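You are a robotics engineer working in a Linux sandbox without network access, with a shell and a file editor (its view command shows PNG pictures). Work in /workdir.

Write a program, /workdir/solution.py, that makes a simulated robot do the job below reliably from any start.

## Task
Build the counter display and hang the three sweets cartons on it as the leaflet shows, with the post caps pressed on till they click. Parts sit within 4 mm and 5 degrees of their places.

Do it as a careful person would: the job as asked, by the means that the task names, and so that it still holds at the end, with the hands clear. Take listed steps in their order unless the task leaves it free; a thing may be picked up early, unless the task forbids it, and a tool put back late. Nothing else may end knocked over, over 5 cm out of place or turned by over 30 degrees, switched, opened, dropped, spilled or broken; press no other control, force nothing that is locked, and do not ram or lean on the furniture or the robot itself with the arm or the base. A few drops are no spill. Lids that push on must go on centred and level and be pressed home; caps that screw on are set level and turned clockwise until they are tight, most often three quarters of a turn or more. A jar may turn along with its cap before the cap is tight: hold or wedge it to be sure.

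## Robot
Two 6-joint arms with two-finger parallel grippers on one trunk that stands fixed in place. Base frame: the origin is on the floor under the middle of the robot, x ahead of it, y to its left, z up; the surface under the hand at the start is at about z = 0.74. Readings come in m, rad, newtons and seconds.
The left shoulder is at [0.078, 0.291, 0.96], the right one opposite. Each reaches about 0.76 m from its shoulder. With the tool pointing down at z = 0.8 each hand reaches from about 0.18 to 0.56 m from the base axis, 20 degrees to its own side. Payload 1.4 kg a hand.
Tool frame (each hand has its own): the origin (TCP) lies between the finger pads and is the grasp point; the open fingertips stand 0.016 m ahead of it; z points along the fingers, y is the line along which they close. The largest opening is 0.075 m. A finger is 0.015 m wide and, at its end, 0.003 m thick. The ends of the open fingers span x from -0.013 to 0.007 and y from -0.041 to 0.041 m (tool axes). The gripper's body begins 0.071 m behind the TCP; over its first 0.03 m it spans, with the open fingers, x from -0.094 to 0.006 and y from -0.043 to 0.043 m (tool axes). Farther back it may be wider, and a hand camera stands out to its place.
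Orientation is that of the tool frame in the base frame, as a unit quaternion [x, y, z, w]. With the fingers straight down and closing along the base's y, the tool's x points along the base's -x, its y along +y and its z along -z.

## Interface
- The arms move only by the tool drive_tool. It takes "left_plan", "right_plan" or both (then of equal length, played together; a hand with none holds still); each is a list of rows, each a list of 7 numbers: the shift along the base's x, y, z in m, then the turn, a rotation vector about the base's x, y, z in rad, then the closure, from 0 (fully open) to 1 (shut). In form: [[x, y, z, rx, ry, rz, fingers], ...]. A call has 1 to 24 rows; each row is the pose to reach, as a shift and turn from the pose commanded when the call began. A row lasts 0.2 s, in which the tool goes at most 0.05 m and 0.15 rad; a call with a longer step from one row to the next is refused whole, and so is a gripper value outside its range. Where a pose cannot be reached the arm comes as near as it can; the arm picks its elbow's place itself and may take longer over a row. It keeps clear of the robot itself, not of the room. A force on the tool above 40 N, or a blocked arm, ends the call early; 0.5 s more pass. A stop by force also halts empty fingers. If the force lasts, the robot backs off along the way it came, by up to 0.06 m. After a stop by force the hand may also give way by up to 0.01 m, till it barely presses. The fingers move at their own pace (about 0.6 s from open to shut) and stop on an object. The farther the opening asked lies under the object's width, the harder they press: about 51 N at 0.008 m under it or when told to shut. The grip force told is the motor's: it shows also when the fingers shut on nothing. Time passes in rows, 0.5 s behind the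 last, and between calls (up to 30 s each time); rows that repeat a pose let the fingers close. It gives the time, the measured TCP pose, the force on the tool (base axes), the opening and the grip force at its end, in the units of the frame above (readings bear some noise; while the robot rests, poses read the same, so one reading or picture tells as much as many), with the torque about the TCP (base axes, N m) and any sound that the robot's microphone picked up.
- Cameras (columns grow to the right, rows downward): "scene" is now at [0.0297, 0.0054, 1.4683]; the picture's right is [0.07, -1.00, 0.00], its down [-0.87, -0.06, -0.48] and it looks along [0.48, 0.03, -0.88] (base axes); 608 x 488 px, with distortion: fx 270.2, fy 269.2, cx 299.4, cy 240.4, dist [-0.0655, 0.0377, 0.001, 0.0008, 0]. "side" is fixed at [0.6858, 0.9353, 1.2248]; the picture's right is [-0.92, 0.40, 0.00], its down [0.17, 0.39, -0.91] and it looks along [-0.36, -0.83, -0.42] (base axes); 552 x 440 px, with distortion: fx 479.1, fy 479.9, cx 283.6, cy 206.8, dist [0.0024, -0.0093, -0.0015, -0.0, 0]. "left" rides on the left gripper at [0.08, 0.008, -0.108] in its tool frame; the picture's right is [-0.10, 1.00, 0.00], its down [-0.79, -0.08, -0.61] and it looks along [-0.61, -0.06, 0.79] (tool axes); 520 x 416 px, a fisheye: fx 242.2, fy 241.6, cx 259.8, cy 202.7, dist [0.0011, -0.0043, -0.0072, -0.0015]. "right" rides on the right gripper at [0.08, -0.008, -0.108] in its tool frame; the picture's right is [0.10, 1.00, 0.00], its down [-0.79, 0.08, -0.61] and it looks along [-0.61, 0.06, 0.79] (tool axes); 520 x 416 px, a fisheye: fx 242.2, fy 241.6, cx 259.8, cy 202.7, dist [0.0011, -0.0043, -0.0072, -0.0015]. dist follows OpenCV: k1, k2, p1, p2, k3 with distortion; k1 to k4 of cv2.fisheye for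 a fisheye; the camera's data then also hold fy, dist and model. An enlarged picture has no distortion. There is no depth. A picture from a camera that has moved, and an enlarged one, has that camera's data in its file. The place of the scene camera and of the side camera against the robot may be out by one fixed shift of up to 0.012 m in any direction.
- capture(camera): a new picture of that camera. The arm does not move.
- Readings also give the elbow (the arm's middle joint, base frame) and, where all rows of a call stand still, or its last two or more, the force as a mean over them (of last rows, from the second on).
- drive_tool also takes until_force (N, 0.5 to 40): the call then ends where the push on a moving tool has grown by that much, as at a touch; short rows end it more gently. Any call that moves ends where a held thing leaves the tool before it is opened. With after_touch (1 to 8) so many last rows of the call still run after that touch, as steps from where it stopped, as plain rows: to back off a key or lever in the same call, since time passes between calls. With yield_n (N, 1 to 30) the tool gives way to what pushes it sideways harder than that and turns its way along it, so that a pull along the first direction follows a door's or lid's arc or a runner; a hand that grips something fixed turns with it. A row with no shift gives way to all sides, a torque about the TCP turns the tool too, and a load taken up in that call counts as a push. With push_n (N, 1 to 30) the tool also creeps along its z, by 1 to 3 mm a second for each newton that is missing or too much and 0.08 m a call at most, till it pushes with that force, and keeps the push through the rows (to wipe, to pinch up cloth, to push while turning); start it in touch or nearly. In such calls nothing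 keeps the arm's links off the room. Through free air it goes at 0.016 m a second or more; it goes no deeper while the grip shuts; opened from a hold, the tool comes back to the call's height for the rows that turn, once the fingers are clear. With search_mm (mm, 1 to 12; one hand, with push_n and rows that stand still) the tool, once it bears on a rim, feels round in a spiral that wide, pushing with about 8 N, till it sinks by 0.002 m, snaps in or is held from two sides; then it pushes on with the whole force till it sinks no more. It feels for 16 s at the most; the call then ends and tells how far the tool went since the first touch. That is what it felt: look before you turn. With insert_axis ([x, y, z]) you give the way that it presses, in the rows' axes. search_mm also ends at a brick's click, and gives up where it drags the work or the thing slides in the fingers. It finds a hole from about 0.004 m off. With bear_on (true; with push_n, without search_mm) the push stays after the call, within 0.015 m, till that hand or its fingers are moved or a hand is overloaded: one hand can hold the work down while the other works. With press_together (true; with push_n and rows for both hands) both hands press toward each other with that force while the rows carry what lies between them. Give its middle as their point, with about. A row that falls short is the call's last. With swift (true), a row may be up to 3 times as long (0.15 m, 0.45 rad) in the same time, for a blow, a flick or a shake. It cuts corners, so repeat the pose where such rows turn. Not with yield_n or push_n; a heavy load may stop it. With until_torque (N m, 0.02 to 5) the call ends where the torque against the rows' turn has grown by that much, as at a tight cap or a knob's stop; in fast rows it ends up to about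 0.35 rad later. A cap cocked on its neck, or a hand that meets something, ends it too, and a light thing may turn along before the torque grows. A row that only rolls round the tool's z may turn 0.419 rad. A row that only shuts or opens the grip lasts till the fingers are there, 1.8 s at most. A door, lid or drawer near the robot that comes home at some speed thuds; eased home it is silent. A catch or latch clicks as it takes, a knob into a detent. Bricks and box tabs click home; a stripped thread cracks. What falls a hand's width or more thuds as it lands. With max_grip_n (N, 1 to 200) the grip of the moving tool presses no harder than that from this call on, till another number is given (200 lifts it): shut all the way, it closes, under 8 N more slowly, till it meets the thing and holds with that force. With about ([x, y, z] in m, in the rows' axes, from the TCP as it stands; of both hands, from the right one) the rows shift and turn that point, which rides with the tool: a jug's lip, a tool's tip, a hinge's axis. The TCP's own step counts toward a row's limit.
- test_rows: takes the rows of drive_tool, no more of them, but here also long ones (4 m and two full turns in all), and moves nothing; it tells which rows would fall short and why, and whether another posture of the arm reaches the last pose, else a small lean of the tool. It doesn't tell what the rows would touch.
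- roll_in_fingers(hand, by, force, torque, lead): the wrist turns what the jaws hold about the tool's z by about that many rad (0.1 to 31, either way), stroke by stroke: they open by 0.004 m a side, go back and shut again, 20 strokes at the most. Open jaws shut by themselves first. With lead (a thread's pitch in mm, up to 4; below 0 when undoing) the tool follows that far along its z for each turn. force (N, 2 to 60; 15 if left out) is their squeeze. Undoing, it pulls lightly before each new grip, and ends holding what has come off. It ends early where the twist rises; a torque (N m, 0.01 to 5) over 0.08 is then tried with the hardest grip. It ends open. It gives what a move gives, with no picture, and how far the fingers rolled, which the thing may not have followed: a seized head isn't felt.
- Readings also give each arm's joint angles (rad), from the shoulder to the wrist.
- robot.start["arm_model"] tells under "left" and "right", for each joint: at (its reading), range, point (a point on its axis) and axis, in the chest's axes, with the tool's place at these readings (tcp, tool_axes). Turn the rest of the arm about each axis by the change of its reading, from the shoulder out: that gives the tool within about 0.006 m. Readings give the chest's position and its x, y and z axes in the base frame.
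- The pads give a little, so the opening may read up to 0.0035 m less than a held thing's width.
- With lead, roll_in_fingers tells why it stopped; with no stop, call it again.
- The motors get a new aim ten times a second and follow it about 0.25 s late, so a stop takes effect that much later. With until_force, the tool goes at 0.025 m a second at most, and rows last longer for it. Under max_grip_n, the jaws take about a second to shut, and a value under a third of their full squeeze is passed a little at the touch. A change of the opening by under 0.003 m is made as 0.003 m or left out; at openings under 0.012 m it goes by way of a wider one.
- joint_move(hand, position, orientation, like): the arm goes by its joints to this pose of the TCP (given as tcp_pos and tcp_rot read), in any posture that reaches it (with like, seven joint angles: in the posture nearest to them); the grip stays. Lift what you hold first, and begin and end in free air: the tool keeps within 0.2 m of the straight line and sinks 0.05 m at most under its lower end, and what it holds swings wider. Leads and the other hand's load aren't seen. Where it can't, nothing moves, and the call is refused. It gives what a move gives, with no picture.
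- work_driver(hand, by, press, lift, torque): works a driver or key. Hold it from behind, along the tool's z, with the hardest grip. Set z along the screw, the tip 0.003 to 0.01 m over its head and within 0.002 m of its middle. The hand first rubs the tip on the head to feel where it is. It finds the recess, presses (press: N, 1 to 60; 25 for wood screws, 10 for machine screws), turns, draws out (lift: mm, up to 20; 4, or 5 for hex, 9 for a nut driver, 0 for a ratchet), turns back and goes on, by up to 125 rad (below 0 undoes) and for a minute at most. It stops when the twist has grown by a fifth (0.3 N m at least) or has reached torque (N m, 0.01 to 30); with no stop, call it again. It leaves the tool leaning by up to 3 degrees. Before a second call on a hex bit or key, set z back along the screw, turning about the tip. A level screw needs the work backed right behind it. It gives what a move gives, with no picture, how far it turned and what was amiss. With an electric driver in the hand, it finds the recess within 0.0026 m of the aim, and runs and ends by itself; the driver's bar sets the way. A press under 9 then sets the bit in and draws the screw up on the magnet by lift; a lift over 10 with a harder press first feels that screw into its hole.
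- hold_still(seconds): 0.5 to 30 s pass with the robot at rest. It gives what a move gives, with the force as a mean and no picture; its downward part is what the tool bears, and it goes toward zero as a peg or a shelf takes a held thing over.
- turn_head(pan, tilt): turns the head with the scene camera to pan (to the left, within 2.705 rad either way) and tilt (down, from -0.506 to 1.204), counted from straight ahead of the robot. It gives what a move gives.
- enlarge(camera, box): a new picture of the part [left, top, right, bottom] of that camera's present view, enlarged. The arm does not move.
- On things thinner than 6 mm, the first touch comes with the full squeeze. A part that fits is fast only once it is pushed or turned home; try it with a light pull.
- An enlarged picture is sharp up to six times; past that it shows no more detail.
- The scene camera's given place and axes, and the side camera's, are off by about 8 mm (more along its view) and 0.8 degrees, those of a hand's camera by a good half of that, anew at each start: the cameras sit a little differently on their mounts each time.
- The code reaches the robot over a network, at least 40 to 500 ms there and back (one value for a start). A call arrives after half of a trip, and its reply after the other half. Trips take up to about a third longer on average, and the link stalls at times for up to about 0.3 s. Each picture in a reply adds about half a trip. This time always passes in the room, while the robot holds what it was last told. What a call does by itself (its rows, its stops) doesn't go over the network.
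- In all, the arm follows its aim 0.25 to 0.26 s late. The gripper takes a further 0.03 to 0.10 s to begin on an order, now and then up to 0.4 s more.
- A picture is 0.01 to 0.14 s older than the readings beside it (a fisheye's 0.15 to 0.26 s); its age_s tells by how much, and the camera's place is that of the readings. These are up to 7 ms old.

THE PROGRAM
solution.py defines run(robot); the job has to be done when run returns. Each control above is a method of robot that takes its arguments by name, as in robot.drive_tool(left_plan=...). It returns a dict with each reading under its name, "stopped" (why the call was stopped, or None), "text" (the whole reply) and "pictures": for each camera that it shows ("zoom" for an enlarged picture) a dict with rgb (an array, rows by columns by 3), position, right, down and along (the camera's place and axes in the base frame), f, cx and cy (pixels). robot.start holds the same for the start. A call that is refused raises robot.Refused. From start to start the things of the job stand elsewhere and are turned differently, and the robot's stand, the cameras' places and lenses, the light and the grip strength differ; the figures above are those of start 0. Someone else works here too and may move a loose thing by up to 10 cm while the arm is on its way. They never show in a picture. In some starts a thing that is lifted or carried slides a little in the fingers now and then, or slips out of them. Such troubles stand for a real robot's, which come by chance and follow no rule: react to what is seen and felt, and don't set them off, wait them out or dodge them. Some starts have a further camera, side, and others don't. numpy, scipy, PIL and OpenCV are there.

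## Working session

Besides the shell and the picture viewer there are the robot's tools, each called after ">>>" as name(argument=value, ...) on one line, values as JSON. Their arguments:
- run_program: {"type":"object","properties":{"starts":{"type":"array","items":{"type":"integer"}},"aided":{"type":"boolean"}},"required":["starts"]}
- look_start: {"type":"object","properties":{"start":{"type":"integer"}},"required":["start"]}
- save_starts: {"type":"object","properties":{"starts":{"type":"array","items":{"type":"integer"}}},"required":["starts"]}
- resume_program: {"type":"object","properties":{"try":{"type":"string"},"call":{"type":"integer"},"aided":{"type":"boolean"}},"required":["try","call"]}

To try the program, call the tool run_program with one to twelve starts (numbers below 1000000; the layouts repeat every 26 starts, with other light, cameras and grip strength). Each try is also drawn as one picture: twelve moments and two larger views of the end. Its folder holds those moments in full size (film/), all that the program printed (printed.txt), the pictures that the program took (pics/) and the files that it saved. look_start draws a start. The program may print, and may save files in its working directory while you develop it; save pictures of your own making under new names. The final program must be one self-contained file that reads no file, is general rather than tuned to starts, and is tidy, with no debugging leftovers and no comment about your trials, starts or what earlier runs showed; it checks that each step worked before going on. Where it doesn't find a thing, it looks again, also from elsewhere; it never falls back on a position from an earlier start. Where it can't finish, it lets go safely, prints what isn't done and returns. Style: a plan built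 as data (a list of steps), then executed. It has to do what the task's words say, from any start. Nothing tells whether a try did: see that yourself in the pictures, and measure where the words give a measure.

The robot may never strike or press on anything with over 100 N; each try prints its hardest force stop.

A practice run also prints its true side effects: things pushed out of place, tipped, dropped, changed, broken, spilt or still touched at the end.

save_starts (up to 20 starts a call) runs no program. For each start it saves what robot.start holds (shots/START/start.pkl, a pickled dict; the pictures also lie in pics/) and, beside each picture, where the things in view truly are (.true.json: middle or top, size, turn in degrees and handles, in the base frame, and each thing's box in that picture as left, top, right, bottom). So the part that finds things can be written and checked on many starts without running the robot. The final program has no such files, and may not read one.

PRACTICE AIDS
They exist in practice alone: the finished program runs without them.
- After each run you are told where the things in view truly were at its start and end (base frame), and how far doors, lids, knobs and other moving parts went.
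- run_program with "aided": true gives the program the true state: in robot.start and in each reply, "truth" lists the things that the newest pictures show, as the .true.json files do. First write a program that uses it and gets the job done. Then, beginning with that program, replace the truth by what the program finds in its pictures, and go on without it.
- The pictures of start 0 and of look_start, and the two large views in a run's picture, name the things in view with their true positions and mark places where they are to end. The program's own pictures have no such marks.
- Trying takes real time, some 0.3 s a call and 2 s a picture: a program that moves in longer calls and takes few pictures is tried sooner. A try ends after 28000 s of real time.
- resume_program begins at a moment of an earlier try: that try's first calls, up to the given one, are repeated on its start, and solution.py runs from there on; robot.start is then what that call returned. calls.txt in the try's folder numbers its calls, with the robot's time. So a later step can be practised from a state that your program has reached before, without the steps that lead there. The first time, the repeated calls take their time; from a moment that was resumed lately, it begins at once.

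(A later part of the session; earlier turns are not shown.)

```bash
cd /workdir; cat src/g_job.py; cat dev/bench1.py
```

```text
from f_robot import *  # DEV


# ---------------------------------------------------------------- the job

@dataclass(frozen=True)
class Step:
    words: str
    kind: str
    goal: str
    colour: str = None


PLAN = [
    Step("the left post into the foot", "post", "socket 0"),
    Step("the right post into the foot", "post", "socket 1"),
    Step("the plain pegboard into the grooves", "plain", "grooves plain"),
    Step("the notched pegboard into the grooves", "notched", "grooves notched"),
    Step("the left hook into its notch", "hook", "notch 0"),
    Step("the middle hook into its notch", "hook", "notch 1"),
    Step("the right hook into its notch", "hook", "notch 2"),
    Step("the sign into the grooves", "sign", "grooves sign"),
    Step("the left cap onto its post", "cap", "top 0"),
    Step("the right cap onto its post", "cap", "top 1"),
    Step("the red carton onto the left hook", "carton", "peg 0", "red"),
    Step("the yellow carton onto the middle hook", "carton", "peg 1", "yellow"),
    Step("the pink carton onto the right hook", "carton", "peg 2", "pink"),
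]

# Left-hand tool poses in the base frame (mm, then lean, heading and roll in degrees); the right hand's are mirrored.
LOOKOUTS = [(300, 250, 1000, 0, 0, 0), (350, 200, 970, 20, -50, 20), (330, 120, 980, 10, 40, -50), (380, 280, 960, 5, -20, -70)]


def ball(middle, radius):
    return middle + radius * np.vstack([np.zeros(3), np.eye(3), -np.eye(3)])


def nearest_same(part, T, like):
    """Pose T, turned so that the part looks the same and comes nearest to the pose like."""
    return max((T @ same for same in SAME[part.kind]), key=lambda S: np.trace(S[:3, :3].T @ like[:3, :3]))


def doubt(part, frame, spread):
    """Covariance of a part's pose about its middle, from the spread of its shifts and turns in a frame of its own."""
    middle = inv(frame) @ pose(part.shape.centre)
    J = untwist(inv(middle) @ twist(1e-5 * np.eye(6)) @ middle).T / 1e-5 * spread
    return J @ J.T


def in_fingers(hand):
    return doubt(hand.part, hand.grasp.tool, np.array([3 * MM, 1 * MM, 3 * MM, 1.2 * DEG, 4 * DEG, 1.2 * DEG]))


def in_place(part):
    """How a part may sit in its fixture or in the display."""
    shift, angle = {"foot": (0.7, 0.15), "post": (0.7, 0.7), "hook": (1.5, 1.5), "cap": (1.5, 2), "carton": (4, 4)}.get(part.kind, (1.5, 1))
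    return doubt(part, np.eye(4), sigmas(shift, angle))


class Job:
    def __init__(self, robot):
        self.rig = Rig(robot)
        self.world, self.hands = self.rig.world, self.rig.hands
        self.world.parts += [Part(f"{colour} carton", "carton", None, None, colour) for colour in ("red", "yellow", "pink")]
        self.world.parts += [Part("cap", "cap", None, None, "black") for _ in (0, 1)]

    # ---- looking

    def lookout(self, hand, k):
        x, y, z, lean, heading, roll = LOOKOUTS[k]
        side = hand.arm.side
        hand.travel_to(inv(self.world.kit) @ at(x, side * y, z, rot(Z, side * heading * DEG) @ rot(Y, -lean * DEG) @ rot(Z, side * roll * DEG) @ DOWN))
        return self.rig.look(hand)[1]

    def survey(self):
        """Finds the head's place and the loose things, and learns each arm's errors."""
        tiles = self.rig.tiles()
        self.rig.fit_head(tiles, sigmas(3, 0.5))
        views = self.rig.head_views(tiles)
        self.search(views)
        for hand in self.hands:
            views += [view for k in range(len(LOOKOUTS)) for view in self.lookout(hand, k)]
            hand.park()
        for part in self.world.loose():
            self.recognise(part, views)
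        self.search(views)

    def lost(self):
        return [p for p in self.world.parts if p.pose is None]

    def search(self, views):
        for part in self.lost():
            part.pose = search(part, views, self.world.standing())
            part.seat = None if part.pose is None else resting(part.pose)
            TRACE.found(self, part)  # DEV

    def recognise(self, part, views):
        """Finds a loose part anew near where it was; if it is not there, it counts as lost."""
        score, T = identify(part, apply(part.pose, part.shape.centre), views, self.world.standing([part]))
        part.pose = nearest_same(part, T, part.pose) if score > 0.15 else None
        part.seat = None if part.pose is None else resting(part.pose)
        TRACE.found(self, part, score, views)  # DEV

    def find_lost(self):
        for hand in self.hands:
            hand.park()
        self.search(self.rig.head_views(self.rig.tiles()))
        for hand in self.hands:
            for k in range(len(LOOKOUTS)):
                if self.lost() and not hand.part:
                    self.search(self.lookout(hand, k))
            hand.park()

    def measure(self, hand, part, point):
        """Looks closely at a part that the hand is about to take at point, or has just left."""
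        if part.seat.name == "table":
            spot = ball(apply(part.pose, part.shape.centre), min(part.shape.radius * 1.4, 0.1))
            self.recognise(part, self.rig.look(hand, spots=[spot], unsure=[part])[1])
        elif self.rig.look(hand, {part: in_place(part)}, [ball(point, 0.04)])[0][part] < SEEN:
            part.pose = part.seat = None
        if part.pose is None:
            raise Trouble(f"the {part.name} is not where it was")

    def check_hold(self, hand, seat=None):
        """Measures how the part sits in the fingers, and where the parts stand that make the seat."""
        part, mates = hand.part, self.world.mates(seat) if seat else []
        mine, spots = apply(part.pose, part.shape.points.reshape(-1, 3)), []
        for mate in mates:
            theirs = apply(mate.pose, mate.shape.points.reshape(-1, 3))
            apart = norm(mine[:, None] - theirs, axis=2)
            close = apart < apart.min() + 0.022
            spots.append(np.vstack([mine[close.any(1)], theirs[close.any(0)]]))
        doubts = {part: in_fingers(hand), **{mate: in_place(mate) for mate in mates}}
        return self.rig.look(hand, doubts, spots or [mine[::7]])[0][part] > SEEN

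    # ---- handling

    def holder(self, part):
        return next((hand for hand in self.hands if hand.part is part), None)

    def close_in(self, hand, part, grasp, back):
        """From the stand-off to the grasp; shuts the fingers."""
        T = part.pose @ grasp.tool
        hand.slide(T @ pose(0.8 * back))
        stopped = hand.slide(T, until_force=15)
        if not stopped or norm(step_between(hand.tool, T)[:3]) < 2.5 * MM:
            hand.settle(T)
            if hand.take(part, grasp):
                return
        hand.slide(T @ pose(back))
        raise Trouble(f"the {hand.name} hand did not get hold of the {part.name}")

    def pick(self, hand, part, grasp):
        """Takes a part out of its seat. Gives False if it lies otherwise than thought, so that the grasp is off."""
        self.hands[1 - hand.index].park()
        back = self.world.reach(part, replace(part.seat, pose=part.pose), grasp[None])[1][0]
        expected = part.pose
        hand.travel_to(part.pose @ grasp.tool @ pose(back), opening(grasp.width))
        self.measure(hand, part, apply(part.pose, grasp.tool[:3, 3]))
        seat = replace(part.seat, pose=part.pose)
        if not same_pose(part, expected, part.pose, 1.5 * MM, 2 * DEG):
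            if not same_pose(part, expected, part.pose, 8 * MM, 12 * DEG) or np.isinf(self.world.reach(part, seat, grasp[None])[0][0]):
                return False
        self.close_in(hand, part, grasp, back)
        hand.slide(*[T @ grasp.tool for T in seat.poses()[1:]])
        self.check_hold(hand)
        return True

    def hand_over(self, giver, leg):
        part, taker = giver.part, self.hands[1 - giver.index]
        taker.park()
        giver.travel_to(leg.seat.pose @ giver.grasp.tool)
        self.check_hold(giver)
        back = self.world.meeting(part, leg.seat.pose, leg.taker, leg.grasp)[1]
        away = self.world.meeting(part, leg.seat.pose, leg.grasp, leg.taker)[1]
        taker.travel_to(part.pose @ leg.taker.tool @ pose(back), opening(leg.taker.width))
        spots = [ball(apply(part.pose, leg.taker.tool[:3, 3]), 0.05)]
        if self.rig.look(taker, {part: doubt(part, pose(part.shape.centre), sigmas(2, 1.5))}, spots)[0][part] < SEEN:
            raise Trouble(f"the {taker.name} hand does not see the {part.name}")
        self.close_in(taker, part, leg.taker, back)
        giver.let_go()
        giver.slide(giver.tool @ pose(away))
        giver.park()
        self.check_hold(taker)

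    def put(self, hand, seat, back):
        """Brings the held part into a seat, lets go, backs off and looks at it."""
        part = hand.part
        self.hands[1 - hand.index].park()
        hand.travel_to(self.world.as_built(seat).poses()[-1] @ hand.grasp.tool)
        for force in (10, 14, 18, 22):
            for _ in range(3):
                self.check_hold(hand, seat)
                way = [T @ hand.grasp.tool for T in self.world.as_built(seat).poses()[::-1]]
                miss = step_between(hand.tool, way[0])
                hand.settle(way[0])
                if norm(miss[:3]) + part.shape.radius * norm(miss[3:]) < 4 * MM:
                    break
            if self.enter(hand, seat, way, force):
                break
            hand.slide(*way[:len(way) - 1][::-1] if len(way) > 2 else way[:1])
        else:
            raise Trouble(f"the {part.name} does not go into place")
        hand.let_go()
        part.seat = SEATS.get(seat.name, seat)
        part.pose = nearest_same(part, self.world.as_built(part.seat).pose, part.seat.pose)
        point = hand.tool[:3, 3]
        hand.slide(hand.tool @ pose(back), step=0.008)
        self.measure(hand, part, point)

    def enter(self, hand, seat, way, force):
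        if seat.name.startswith("top"):
            stopped = hand.slide(at(z=-12) @ way[-1], until_force=30)
            TRACE.say("cap", self.rig.reply["text"])  # DEV
            return "click" in self.rig.reply["text"]
        stopped = hand.slide(*way[1:], until_force=force)
        if not stopped:
            hand.slide(way[-1], until_force=force)
        return not stopped or norm(step_between(hand.tool, way[-1])[:3]) < 2.5 * MM

    def bring(self, part, goal):
        """Takes a part to the goal seat, by way of other seats or the other hand where one grasp will not do."""
        leg = None
        for _ in range(12):
            hand = self.holder(part)
            if not (hand and leg and hand.index == leg.grasp.hand
                    and same_pose(part, inv(hand.grasp.tool), inv(leg.grasp.tool), 2 * MM, 3 * DEG)):
                leg = self.world.route(part, hand.grasp[None] if hand else self.world.pickups(part), goal)
                TRACE.leg(self, part, leg)  # DEV
            if leg is None:
                raise Trouble(f"no way to bring the {part.name} there")
            if not hand:
                self.pick(self.hands[leg.grasp.hand], part, leg.grasp)
            elif leg.taker is not None:
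                self.hand_over(hand, leg)
            else:
                self.put(hand, leg.seat, self.world.reach(part, leg.seat, leg.grasp[None])[1][0])
                if leg.final:
                    return
        raise Trouble(f"the {part.name} does not get any nearer")

    def choose(self, step):
        goals = [s.goal for s in PLAN]
        free = [p for p in self.world.parts if p.kind == step.kind and step.colour in (None, p.colour)
                and not (p.seat and p.seat.name in goals)]
        if any(p.pose is None for p in free):
            self.find_lost()
        free = [p for p in free if p.pose is not None]
        if not free:
            raise Trouble(f"no {step.kind} is to be found")
        return max(free, key=lambda p: (self.holder(p) is not None, p.pose[1, 3]))

    def do(self, step):
        self.bring(self.choose(step), SEATS[step.goal])
from bench0 import *
import copy
def loose_of(truth,K):
    out=[]
    for t in truth:
        n=t['name']
        if 'carton' in n or 'cap' in n:
            kind='cap' if 'cap' in n else 'carton'
            c=apply(inv(K),t['centre']);h=7.5 if kind=='cap' else 48
            # yaw is that of the long (y) axis
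            R=rot(Z,(t['yaw']-90)*DEG)@rot(Y,t['tilt']*DEG)
            T=pose(c,R)@at(z=-h)
            if t['tilt']==0: T[2,3]=0 if c[2]>h*MM-.003 else -.009
            out.append(Part(n,kind,T,resting(T),n.split()[0] if kind=='carton' else None))
    return out
def kit_parts():
    start=[('post','holder 0'),('post','holder 1'),('plain','rack plain'),('notched','rack notched'),('hook','rail 0'),('hook','rail 1'),('hook','rail 2'),('sign','rack sign')]
    return [Part(k,k,SEATS[s].pose,SEATS[s]) for k,s in start]
GOALS=['socket 0','socket 1','grooves plain','grooves notched','notch 0','notch 1','notch 2','grooves sign','top 0','top 1','peg 0','peg 1','peg 2']
def bring(w,p,goal,without=()):
    out='';held=None;total=None
    for _ in range(5):
        leg=w.route(p,held if held is not None else w.pickups(p,without),goal,without)
        if leg is None: return None,out+' FAIL'
        total=total or leg.cost
        out+=' %s>%s'%(HANDS[leg.grasp.hand][0],'goal' if leg.final else leg.seat.name)
        held=None if leg.taker is None else replace(leg.taker[None],cost=np.zeros(1))
        p.pose=leg.seat.pose;p.seat=leg.seat
        if leg.final: p.pose=goal.pose;return total,out
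    return None,out+' LOOP'
if __name__=='__main__':
    for i in map(int,sys.argv[1:]):
        tr=layout(i);K=kit_of(tr);w=World(K);L=loose_of(tr,K);t0=time.time()
        caps=sorted([p for p in L if p.kind=='cap'],key=lambda p:-p.pose[1,3])
        w.parts=kit_parts()+caps+[p for c in ('red','yellow','pink') for p in L if p.colour==c]
        line='%d (%.3f %.2f):'%(i,*K[:2,3])
        for p,g in zip(w.parts,GOALS):
            keep=p.pose,p.seat
            c,o=bring(w,p,SEATS[g])
            if c is None:
                p.pose,p.seat=keep
                c,o=bring(w,p,SEATS[g],[x for x in w.loose() if x is not p]);o=' BLOCKED'+o
            p.pose,p.seat=SEATS[g].pose,SEATS[g]
            if c is None or c>5 or 'BLOCKED' in o: line+=' [%s%s %.1f]'%(g.replace('grooves ',''),o.replace('>goal',''),c or -1)
        print(line,'%.0fs'%(time.time()-t0),flush=True)
```

```bash
cd /workdir; cat runs/010_start27/trace.txt | cut -c1-230 | head -150; ls runs/010_start27 runs/010_start27/film
```

```text
[11 6/13] found red carton [-170.0, 110.0, 48.0] ERR[0.1, 0.2, -0.2] yaw-0 tilt 0/0 0.87*0.64(t0) 0.65*0.65(t158) 0.72*0.40(t96)
[11 6/14] found yellow carton [-114.0, -166.0, 49.0] ERR[-0.4, 0.2, 1.2] yaw-1 tilt 0/0 0.80*0.62(t0) 0.84*0.44(t154) 0.77*0.44(t171)
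[11 6/14] found pink carton [-45.0, -527.0, 8.0] ERR[-0.3, -0.2, 0.4] yaw-0 tilt 90/90 0.88*0.56(t90) 0.60*0.23(t93) 0.75*0.16(t174)
[11 6/15] found cap [-177.0, -127.0, 8.0] ERR[0.1, -0.0, -0.3] yaw-1 tilt 0/0 0.95*0.67(t0) 0.94*0.62(t176) 0.93*0.54(t68)
[11 6/16] found cap [-166.0, 347.0, 7.0] ERR[0.4, 0.5, -0.7] yaw-1 tilt 1/0 0.90*0.51(t1) 0.91*0.45(t5) 0.89*0.46(t178)
[12 16/20]       miss l 11 [-0.7, 1.8, 3.4] [-0.3, -0.3, 0.1] dq [-0.47, -0.49, -0.31, 0.45, -0.22, -0.36]
[13 16/21] look006 l m0.38/316 cam[8.8 4.7 0.0 -0.5 -0.1 0.3]
[14 18/22]       miss l 7 [0.0, 1.5, -1.0] [0.2, 0.0, 0.2] dq [-0.18, -0.0, 0.22, -0.12, 0.16, -0.03]
[15 18/23] look007 l m0.44/196 cam[-2.8 0.6 0.4 0.0 0.3 0.1]
[16 20/24]       miss l 6 [0.4, -3.7, -0.1] [-0.3, -0.1, -0.2] dq [0.37, 0.28, -0.39, -0.15, -0.17, 0.21]
[17 20/25] look008 l m0.44/245 cam[0.2 -2.4 -0.2 0.0 0.0 0.1]
[18 24/27]       miss l 13 [-0.7, 0.8, -0.5] [0.3, -0.2, 0.1] dq [0.08, -0.26, 0.47, -0.34, 0.39, 0.17]
[19 24/29] look009 l m0.45/157 cam[0.3 2.0 1.1 -0.0 0.1 -0.3]
[20 29/32]       miss l 22 [0.0, 1.0, 0.7] [0.5, 0.1, -0.3] dq [0.14, -0.14, 0.01, -0.27, 0.29, -0.27]
[21 32/34]       miss r 11 [-0.0, -0.9, 0.7] [0.2, -0.1, 0.0] dq [-0.3, -0.14, -0.03, 0.05, -0.21, -0.3]
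[22 32/35] look010 r m0.49/207 cam[12.4 -5.0 3.8 -4.6 -2.1 -1.8]
[23 34/36]       miss r 7 [0.3, 0.8, -0.1] [-0.1, 0.1, -0.5] dq [0.2, 0.12, -0.13, -0.01, 0.29, 0.62]
[24 34/37] look011 r m0.51/252 cam[1.5 -1.4 0.1 0.2 -0.4 0.1]
[25 36/38]       miss r 6 [0.3, -0.4, 0.3] [0.4, -0.2, 0.1] dq [-0.17, -0.36, 0.35, -0.41, -0.24, -0.3]
[26 36/39] look012 r m0.52/229 cam[0.8 -1.0 -0.3 -0.3 0.2 -0.1]
[27 40/42]       miss r 13 [-0.7, -0.7, -0.5] [-0.2, -0.3, -0.2] dq [0.06, -0.4, 0.64, -0.55, 0.32, 0.24]
[28 40/43] look013 r m0.54/245 cam[0.7 1.9 1.9 0.5 0.6 0.2]
[29 45/46]       miss r 22 [0.1, 0.9, 0.6] [-0.3, 0.1, 0.7] dq [0.24, -0.34, 0.2, -0.1, 0.09, -0.48]
[29 45/47] found red carton [-170.0, 110.0, 48.0] ERR[-0.1, 0.0, 0.4] yaw-0 tilt 0/0 0.72*0.54(t0)
[29 45/47] found yellow carton [-113.0, -166.0, 47.0] ERR[0.5, -0.1, -1.0] yaw-1 tilt 0/0 0.69*0.58(t0) 0.69*0.58(t0)
[29 45/48] found pink carton [-45.0, -527.0, 8.0] ERR[-0.1, -0.4, 0.5] yaw-0 tilt 89/90 0.82*0.57(t89) 0.73*0.19(t93) 0.62*0.19(t87)
[29 45/49] found cap [-177.0, -127.0, 8.0] ERR[-0.1, 0.0, -0.2] yaw-0 tilt 3/0 0.92*0.63(t3) 0.91*0.53(t178) 0.77*0.41(t167)
[29 45/49] found cap [-166.0, 345.0, 9.0] ERR[-0.2, -0.5, 1.3] yaw-1 tilt 5/0 0.88*0.52(t5) 0.86*0.38(t83) 0.89*0.33(t171)
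[29 45/50] STATE 0 call 29
[29 45/50] leg post 1.6 right at [-5.0, 0.0, 167.0] z [0.97, 0.0, -0.26] w24 -> socket 0 [25.0, 120.0, 10.0]
[30 53/54]       miss r 19 [0.0, 0.5, 0.9] [0.0, 0.2, 0.1] dq [0.03, -0.21, -0.27, 0.71, -0.06, 0.13]
[32 53/56] look019 r m0.67/240 cam[0.3 0.9 1.8 -0.1 0.3 0.4] | post q0.74 d[-1.0 0.5 -0.2 -0.2 -0.4 -1.3] ERR[-1.0, 0.5, -0.2] yaw-1 tilt 0/0
[33 55/57]       miss r 2 [-0.1, -0.2, -0.3] [0.2, -0.1, 0.1] dq [-0.1, 0.0, 0.17, -0.26, -0.24, 0.06]
[34 57/59]    drive right 5 {'until_force': 15} F [-0.9, -0.1, 1.4] w 0.0369 0.1 
[34 57/59]       miss r 5 [-0.4, -0.6, -0.3] [0.3, -0.2, -0.4] dq [0.01, 0.03, 0.25, -0.44, 0.3, 0.37]
[35 58/59]       miss r 2 [0.6, 0.1, 0.7] [0.1, -0.3, -0.0] dq [0.01, 0.09, 0.02, -0.44, 0.07, -0.03]
[36 59/60]       miss r 2 [0.3, 0.8, -0.3] [-0.2, 0.3, 0.3] dq [0.01, 0.03, -0.27, 0.48, -0.22, -0.14]
[37 60/61]       miss r 2 [0.9, -1.2, -0.3] [-0.2, 0.3, 0.0] dq [-0.22, 0.03, -0.27, 0.48, -0.22, -0.14]
[38 61/62]    drive right 1 {'max_grip_n': 50.0} F [-0.9, 0.4, -1.1] w 0.0239 54.4 
[39 63/65]       miss r 6 [-3.4, -1.7, -8.1] [-0.6, 1.7, 0.1] dq [-0.08, 0.11, 0.3, 1.35, -0.2, -0.02]
[41 63/66] look020 r m0.63/308 cam[1.1 -0.2 0.4 -0.1 -0.0 0.0] | post q0.62 d[1.2 0.7 0.5 -0.1 -0.8 -1.2] ERR[0.1, -0.2, -0.3] yaw-2 tilt 1/1
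[42 67/72]       miss r 14 [1.5, 0.5, 3.1] [-0.4, -0.5, 0.6] dq [-0.09, -0.44, 0.78, -1.58, -0.31, -1.6]
[43 67/73] look021 r m0.60/74 cam[0.4 -1.5 -1.7 0.1 0.1 -0.1] | post q0.60 d[-0.2 -0.1 -0.1 -0.0 0.2 0.0] ERR[-0.4, -0.5, -2.2] yaw-1 tilt 1/1 | foot q0.00 d[0.0 0.0 0.0 0.0 0.0 0.0] ERR[-0.0, 0.0, 0.0] yaw0 tilt 0/0
[44 68/74]       miss r 2 [0.5, 0.2, 0.2] [0.1, -0.4, -0.2] dq [0.04, 0.1, 0.09, -0.6, 0.36, -0.19]
[45 69/75]       miss r 2 [-0.4, -0.5, -1.3] [-0.2, 0.1, -0.2] dq [0.04, 0.1, -0.03, 0.26, 0.19, 0.16]
[46 70/76]       miss r 2 [0.6, 0.1, 2.7] [0.1, -0.0, -0.2] dq [-0.02, 0.61, -1.81, 1.29, 0.19, 0.21]
[47 73/81]    drive right 6 {'until_force': 10} F [0.1, 0.6, -1.0] w 0.0239 53.7 
[47 73/81]       miss r 6 [0.0, -1.0, 0.2] [-0.0, -0.3, -0.1] dq [-0.0, -0.32, 0.8, -0.81, 0.21, -0.28]
[48 74/83]    drive right 2 {'until_force': 10} F [-1.8, -2.5, -2.7] w 0.0239 54.5 
[48 74/83]       miss r 2 [-1.0, 0.6, -0.4] [-0.1, -0.0, 0.1] dq [0.11, -0.03, 0.17, -0.18, 0.04, -0.11]
[50 77/86]       miss r 7 [1.1, 2.8, -0.1] [0.9, -0.2, -0.1] dq [0.0, 0.51, -0.6, -0.49, -0.03, 0.37]
[53 77/88] look022 r m0.65/227 cam[-1.5 0.5 2.3 -0.2 -0.2 -0.2] | post q0.67 d[-0.2 0.0 0.2 0.1 -0.2 -0.8] ERR[-0.2, 0.0, 0.2] yaw-1 tilt 0/0
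[53 77/88] STATE 1 call 53
[53 77/88] leg post 1.0 right at [-4.0, 0.0, 148.0] z [0.87, 0.0, -0.5] w24 -> socket 1 [25.0, -120.0, 10.0]
[54 83/92]       miss r 21 [-0.3, -1.1, 1.8] [0.3, -0.3, -0.4] dq [-0.11, -0.35, 0.23, -0.21, 0.11, 0.34]
[56 83/94] look023 r m0.73/186 cam[1.1 0.1 0.4 0.2 0.2 0.3] | post q0.74 d[-0.4 -0.1 0.0 -0.1 -0.2 -1.4] ERR[-0.4, -0.1, 0.0] yaw-1 tilt 0/0
[57 84/94]       miss r 2 [-1.0, -0.1, -0.7] [-0.1, 0.4, 0.4] dq [-0.11, -0.09, -0.04, 0.49, -0.4, -0.28]
[58 87/96]    drive right 5 {'until_force': 15} F [-1.2, 0.7, 0.4] w 0.0369 0.1 
[58 87/96]       miss r 5 [0.2, -0.2, 1.0] [0.1, -0.3, -0.1] dq [-0.03, -0.11, 0.14, -0.31, 0.01, 0.06]
[59 88/96]       miss r 2 [0.2, 0.6, 0.5] [-0.2, -0.2, -0.2] dq [0.2, 0.0, 0.03, -0.19, 0.41, 0.0]
[60 89/97]       miss r 2 [0.8, -0.1, 1.4] [-0.2, 0.1, -0.2] dq [0.08, 0.0, -0.49, 0.61, 0.35, 0.0]
[61 90/98]       miss r 2 [-0.6, -0.6, -0.9] [0.1, 0.3, 0.1] dq [-0.14, 0.0, 0.03, 0.21, -0.28, 0.0]
[62 91/99]    drive right 1 {'max_grip_n': 50.0} F [0.2, 1.2, 0.7] w 0.0239 53.8 
[63 92/102]       miss r 6 [-5.1, 0.0, -7.8] [-0.2, 1.7, 0.1] dq [0.07, 0.17, 0.34, 1.24, -0.06, -0.01]
[66 92/104] look024 r m0.67/293 cam[-0.5 -0.0 1.0 0.2 0.1 0.1] | post q0.64 d[-0.2 1.1 -0.3 -0.1 -0.4 -0.3] ERR[-0.8, -0.5, -0.2] yaw-1 tilt 1/2
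[67 96/108]       miss r 11 [2.2, -1.3, 0.4] [-0.3, -0.6, 0.5] dq [-0.26, -0.05, 0.5, -1.29, -0.21, -1.1]
[69 96/110] look025 r m0.59/152 cam[0.0 0.4 0.4 -0.1 0.0 0.1] | post q0.61 d[0.9 -0.2 -0.3 0.0 0.2 -0.8] ERR[0.8, -0.3, -0.2] yaw-1 tilt 1/0 | foot q0.57 d[-0.3 -0.0 -0.1 -0.0 -0.0 0.0] ERR[-0.3, -0.0, -0.0] yaw0 tilt 0/0
[70 98/112]       miss r 2 [0.8, -1.0, 0.5] [-0.1, -0.2, 0.1] dq [-0.15, -0.1, 0.17, -0.35, -0.09, -0.37]
[71 98/113]       miss r 2 [-0.3, -0.3, -0.3] [-0.1, 0.2, 0.0] dq [-0.03, 0.02, -0.12, 0.34, -0.09, 0.04]
[72 100/114]       miss r 2 [-0.2, 0.4, 0.9] [-0.1, 0.2, 0.1] dq [0.03, 0.02, -0.41, 0.62, -0.09, 0.04]
[74 100/116] look026 r m0.58/167 cam[-0.1 0.4 0.8 -0.1 -0.1 0.1] | post q0.63 d[-0.5 -0.0 0.2 -0.0 -0.1 -0.1] ERR[0.3, 0.1, 0.2] yaw-1 tilt 0/0 | foot q0.54 d[0.2 -0.1 -0.2 0.0 0.1 0.0] ERR[-0.1, -0.1, -0.2] yaw0 tilt 0/0
[75 101/117]       miss r 2 [-0.8, 0.2, 1.4] [-0.1, 0.0, -0.1] dq [0.12, -0.14, -0.21, 0.48, 0.19, 0.13]
[76 102/118]       miss r 2 [-0.3, 0.5, -0.6] [-0.1, 0.1, -0.1] dq [0.12, 0.15, -0.15, 0.2, 0.19, 0.13]
[77 103/120]       miss r 2 [-0.2, 0.6, -1.5] [0.1, -0.2, 0.1] dq [0.06, 0.04, 0.48, -0.78, -0.04, -0.04]
[78 106/124]    drive right 6 {'until_force': 10} F [0.3, -0.2, 1.0] w 0.0239 54.6 
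[78 106/124]       miss r 6 [0.5, -1.5, 2.3] [0.1, -0.6, -0.2] dq [-0.1, -0.41, 0.52, -0.75, 0.21, -0.18]
[79 107/126]    drive right 2 {'until_force': 10} F [-1.6, -1.0, -1.0] w 0.0239 54.1 
[79 107/126]       miss r 2 [0.8, -0.3, 1.2] [0.0, -0.3, -0.3] dq [0.01, -0.01, -0.11, -0.07, 0.32, 0.04]
[81 110/129]       miss r 7 [1.7, 1.5, -0.1] [0.9, -0.3, 0.2] dq [-0.21, 0.1, 0.29, -1.15, -0.62, 0.1]
[83 110/130] look027 r m0.69/269 cam[-1.2 1.4 0.7 -0.1 0.0 0.3] | post q0.78 d[-0.3 -0.3 0.8 0.1 -0.2 -0.5] ERR[-0.2, -0.4, 0.6] yaw-0 tilt 0/0
[83 110/130] STATE 2 call 83
[83 110/132] leg plain pegboard 6.7 left at [0.0, 33.0, 63.0] z [0.0, -0.26, -0.97] w6 -> air [-115.0, -72.0, 295.0]
[84 117/136]       miss r 21 [0.1, 0.2, 0.7] [-0.3, 0.6, -0.0] dq [0.49, -0.01, -0.14, 0.13, 0.81, 0.27]
[85 120/138]       miss l 11 [0.3, -1.0, 1.4] [0.0, -0.5, 0.1] dq [0.05, -0.59, 0.68, -0.53, -0.22, 0.14]
[88 120/140] look028 l m0.51/539 cam[-1.8 0.7 -0.3 0.1 -0.5 -0.1] | plain q0.56 d[-0.3 -0.6 0.5 0.0 -0.1 0.0] ERR[-0.3, -0.6, 0.5] yaw0 tilt 0/0
[89 122/141]       miss l 2 [-0.3, -0.7, -1.7] [-0.6, 0.4, -0.1] dq [-0.03, 0.74, -0.64, 0.63, -0.28, -0.2]
[90 124/142]    drive left 4 {'until_force': 15} F [0.5, -0.1, -0.4] w 0.0194 0.0 
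[90 124/142]       miss l 4 [0.8, 1.0, 0.6] [0.3, 0.1, 0.1] dq [0.02, 0.01, -0.3, 0.15, 0.26, 0.17]
[91 125/143]       miss l 2 [0.8, 0.2, -0.9] [-0.0, 0.0, 0.0] dq [0.02, 0.3, -0.3, 0.03, -0.02, 0.06]
[92 126/143]       miss l 2 [-0.3, -0.4, -1.1] [-0.1, 0.2, 0.0] dq [0.02, 0.19, -0.02, 0.03, -0.02, 0.06]
[93 127/144]       miss l 2 [-0.8, 0.4, 0.1] [0.2, -0.2, 0.1] dq [-0.09, -0.39, 0.62, -0.48, 0.04, 0.06]
[94 128/145]    drive left 1 {'max_grip_n': 50.0} F [-1.3, 0.3, 0.6] w 0.0053 54.1 
[95 129/147]       miss l 4 [-1.0, 0.5, -0.6] [0.2, -0.2, 0.3] dq [-0.12, -0.49, 0.91, -0.77, 0.04, 0.14]
[98 129/149] look029 l m0.55/722 cam[-0.9 -0.8 0.7 -0.1 -0.1 -0.0] | plain q0.55 d[0.0 1.2 -1.0 -0.0 -0.5 -0.1] ERR[0.6, 0.9, -1.0] yaw0 tilt 1/1
[100 140/160]       miss l 43 [-1.8, -1.8, -1.2] [0.2, -0.1, -0.1] dq [0.42, 0.42, -0.08, -0.02, 0.31, 0.22]
[103 140/163] look030 l m0.52/795 cam[0.6 -0.3 0.5 0.2 -0.3 0.2] | plain q0.59 d[-0.3 -1.2 -0.3 -0.4 0.7 0.4] ERR[-0.3, -0.4, 0.6] yaw-0 tilt 58/58
[104 145/168]       miss r 18 [-1.0, -1.5, -0.5] [-0.3, 0.3, -0.0] dq [-0.1, -0.04, 0.03, 0.49, 0.02, -0.11]
[107 145/171] look031 r m0.52/363 cam[-0.9 -0.1 0.4 -0.0 0.0 -0.1] | plain q0.64 d[0.3 0.2 -0.6 0.2 -0.4 0.1] ERR[-0.0, -0.5, 0.0] yaw-0 tilt 58/58
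[108 147/173]       miss r 2 [0.3, -0.1, 1.3] [0.1, -0.4, 0.3] dq [-0.03, -0.02, -0.26, 0.12, -0.08, -0.42]
[109 150/175]    drive right 5 {'until_force': 15} F [0.3, -2.0, 3.4] w 0.0749 0.0 
[109 150/175]       miss r 5 [-1.7, -2.0, 2.2] [-0.1, 0.4, -0.3] dq [-0.12, -0.38, -0.03, 0.58, -0.0, 0.3]
[110 151/176]       miss r 2 [1.2, 1.1, -1.0] [0.1, 0.0, -0.1] dq [-0.0, 0.25, -0.03, -0.34, -0.06, 0.13]
[111 152/177]       miss r 2 [0.0, 0.7, -2.1] [-0.0, 0.2, -0.0] dq [0.05, 0.14, 0.31, -0.34, -0.06, 0.13]
[112 153/178]       miss r 2 [1.3, 1.1, -0.2] [0.1, -0.1, 0.0] dq [-0.0, 0.25, -0.2, -0.22, -0.06, 0.01]
[113 154/179]    drive right 1 {'max_grip_n': 25.0} F [1.1, 0.3, 1.6] w 0.0695 20.9 
[115 156/182]       miss l 5 [1.9, 0.9, 0.3] [0.0, -0.1, -0.1] dq [-0.39, -0.51, 0.65, -1.24, -0.15, -1.22]
[117 164/189]       miss l 33 [0.4, -0.4, 0.1] [-0.2, 0.2, -0.2] dq [0.19, 0.22, -0.25, 0.29, 0.13, -0.02]
[120 164/191] look032 r m0.55/575 cam[-0.1 0.3 0.4 0.1 -0.2 0.1] | plain q0.56 d[1.5 2.7 0.9 0.5 -1.1 -0.2] ERR[-0.8, 0.1, -0.1] yaw0 tilt 57/57
[120 164/191] leg plain pegboard 0.8 right at [-4.0, -4.0, 34.0] z [0.99, 0.0, -0.14] w70 -> grooves plain [25.0, 0.0, 45.0]
[122 172/197]       miss r 26 [-1.4, -0.2, -2.9] [-0.9, 0.3, 0.4] dq [0.04, -0.15, 0.42, 0.13, -0.22, -0.68]
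[125 172/200] look033 r m0.58/240 cam[0.5 -0.1 -0.8 0.1 0.2 0.2] | plain q0.69 d[-0.2 -0.9 -0.1 0.1 -0.5 0.4] ERR[-0.1, -1.3, 0.2] yaw1 tilt 1/1 | post q0.44 d[0.5 0.1 -0.0 -0.1 0.2 0.2] ERR[0.3, 0.1, 0.2] yaw-1 tilt 0/0 | post q0
[126 173/201]       miss r 2 [-0.4, 0.4, -0.4] [-0.2, -0.5, 0.1] dq [0.07, 0.15, 0.41, -1.25, 0.1, -0.68]
[127 174/201]       miss r 2 [0.1, 0.6, -0.7] [0.0, 0.2, -0.1] dq [0.07, 0.15, -0.28, 0.47, 0.15, 0.29]
[128 175/202]       miss r 2 [0.3, -0.8, -1.3] [-0.1, 0.3, -0.2] dq [-0.04, 0.03, -0.05, 0.47, 0.1, 0.29]
[131 175/205] look034 r m0.56/244 cam[0.7 -0.3 -1.6 0.2 0.1 0.1] | plain q0.69 d[-0.1 0.0 -0.0 0.0 -0.2 0.1] ERR[-0.2, -0.8, -0.2] yaw1 tilt 0/1 | post q0.42 d[-0.1 0.0 -0.1 0.0 -0.0 0.2] ERR[0.2, 0.1, 0.0] yaw-0 tilt 0/0 | post q
[132 177/206]       miss r 2 [-0.5, -0.2, 1.3] [0.2, -0.0, -0.1] dq [0.06, -0.16, -0.03, 0.17, 0.14, 0.17]
[133 178/206]       miss r 2 [-0.2, 0.5, 1.0] [0.2, -0.0, 0.0] dq [0.06, -0.04, -0.14, 0.17, 0.02, 0.17]
[134 179/207]       miss r 2 [0.5, -0.4, 0.9] [0.0, -0.0, -0.1] dq [-0.06, -0.04, -0.14, 0.17, 0.02, -0.0]
[135 182/210]    drive right 21 {'until_force': 10} F [-0.2, 0.8, 0.0] w 0.0699 23.8 stopped in row 5 (right hand): the force on the tool changed by as much as was asked; the commanded pose now lies on the row's line, as far along
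[135 182/210]       miss r 21 [1.8, 2.7, 215.6] [2.6, -4.6, -0.3] dq [-0.05, -31.07, -1.62, 25.63, 0.7, -2.77]
[136 183/212]       miss r 3 [-0.3, -0.4, -8.2] [-1.4, 1.3, 0.2] dq [-0.06, 0.25, -0.14, 1.88, -0.27, 0.11]
[139 183/214] look035 r m0.56/239 cam[-0.1 0.0 -1.8 0.2 0.0 0.1] | plain q0.66 d[0.1 -0.8 -0.3 -2.4 0.2 -1.1] ERR[0.2, -0.9, -0.4] yaw1 tilt 4/5 | post q0.43 d[0.1 -0.1 -0.1 -0.0 0.1 -0.0] ERR[0.3, 0.0, -0.1] yaw-0 tilt 0/0 | post
[140 185/216]       miss r 2 [0.7, 0.9, 0.7] [-0.0, 0.2, 0.2] dq [-0.07, 0.05, -0.4, 0.51, -0.31, 0.05]
[141 186/217]       miss r 2 [0.3, -1.1, 0.1] [0.1, -0.0, -0.2] dq [-0.07, -0.07, 0.12, -0.06, 0.09, 0.05]
[142 187/218]       miss r 2 [-0.1, -0.7, -0.7] [-0.2, 0.1, -0.1] dq [-0.02, -0.07, 0.11, 0.11, 0.09, -0.06]
[145 187/220] look036 r m0.58/238 cam[0.7 0.3 -0.1 0.0 0.0 0.1] | plain q0.69 d[0.0 0.1 0.0 -0.0 0.0 -0.1] ERR[0.8, -0.9, -0.1] yaw1 tilt 0/1 | post q0.42 d[-0.0 0.0 -0.1 0.0 -0.1 -0.0] ERR[0.3, 0.0, -0.2] yaw-0 tilt 0/0 | post q0
[146 189/221]       miss r 2 [-0.7, 0.1, 0.1] [-0.2, 0.1, -0.1] dq [0.12, -0.1, -0.11, 0.48, 0.22, 0.08]
[147 190/222]       miss r 2 [0.3, 0.2, 0.0] [0.1, -0.2, -0.0] dq [0.0, 0.13, 0.06, -0.49, 0.05, -0.15]
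[148 200/235]    drive right 21 {'until_force': 14} F [1.1, 0.9, 0.1] w 0.0699 23.5 
[148 200/235]       miss r 21 [-0.1, -0.4, 3.4] [0.6, -0.5, 0.1] dq [-0.04, -0.15, 0.32, -1.0, -0.09, -0.04]
[149 201/237]    drive right 2 {'until_force': 14} F [-0.3, -0.3, 0.1] w 0.0699 23.3 
[149 201/237]       miss r 2 [0.1, 0.2, 0.4] [0.2, -0.1, 0.2] dq [-0.04, 0.02, 0.03, -0.2, -0.21, 0.07]
[151 204/239]       miss r 7 [-0.3, -0.5, -1.7] [-0.3, 0.1, 0.1] dq [-0.04, 0.14, 0.09, -0.03, -0.11, -0.13]
[154 204/242] look037 r m0.67/244 cam[-0.8 1.0 0.1 -0.1 0.0 -0.1] | plain q0.73 d[-0.8 -0.0 0.4 0.1 -0.3 0.2] ERR[0.2, 0.8, 0.2] yaw0 tilt 0/0
[154 204/242] STATE 3 call 154
[154 204/242] leg notched pegboard 1.2 left at [-2.0, 35.0, 92.0] z [0.77, 0.0, -0.64] w49 -> grooves notched [25.0, 0.0, 115.0]
[154 204/253] TROUBLE no free way for the right arm
[154 204/253] STATE fail call 154
runs/010_start27:
calls.txt
film
film.png
looks
pics
printed.txt
replies.pkl
solution.py
state_0.pkl
state_1.pkl
state_2.pkl
state_3.pkl
state_fail.pkl
trace.txt

runs/010_start27/film:
00_0s.png
01_6s.png
02_29s.png
03_40s.png
04_59s.png
05_73s.png
06_96s.png
07_108s.png
08_136s.png
09_154s.png
10_182s.png
11_204s.png
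```

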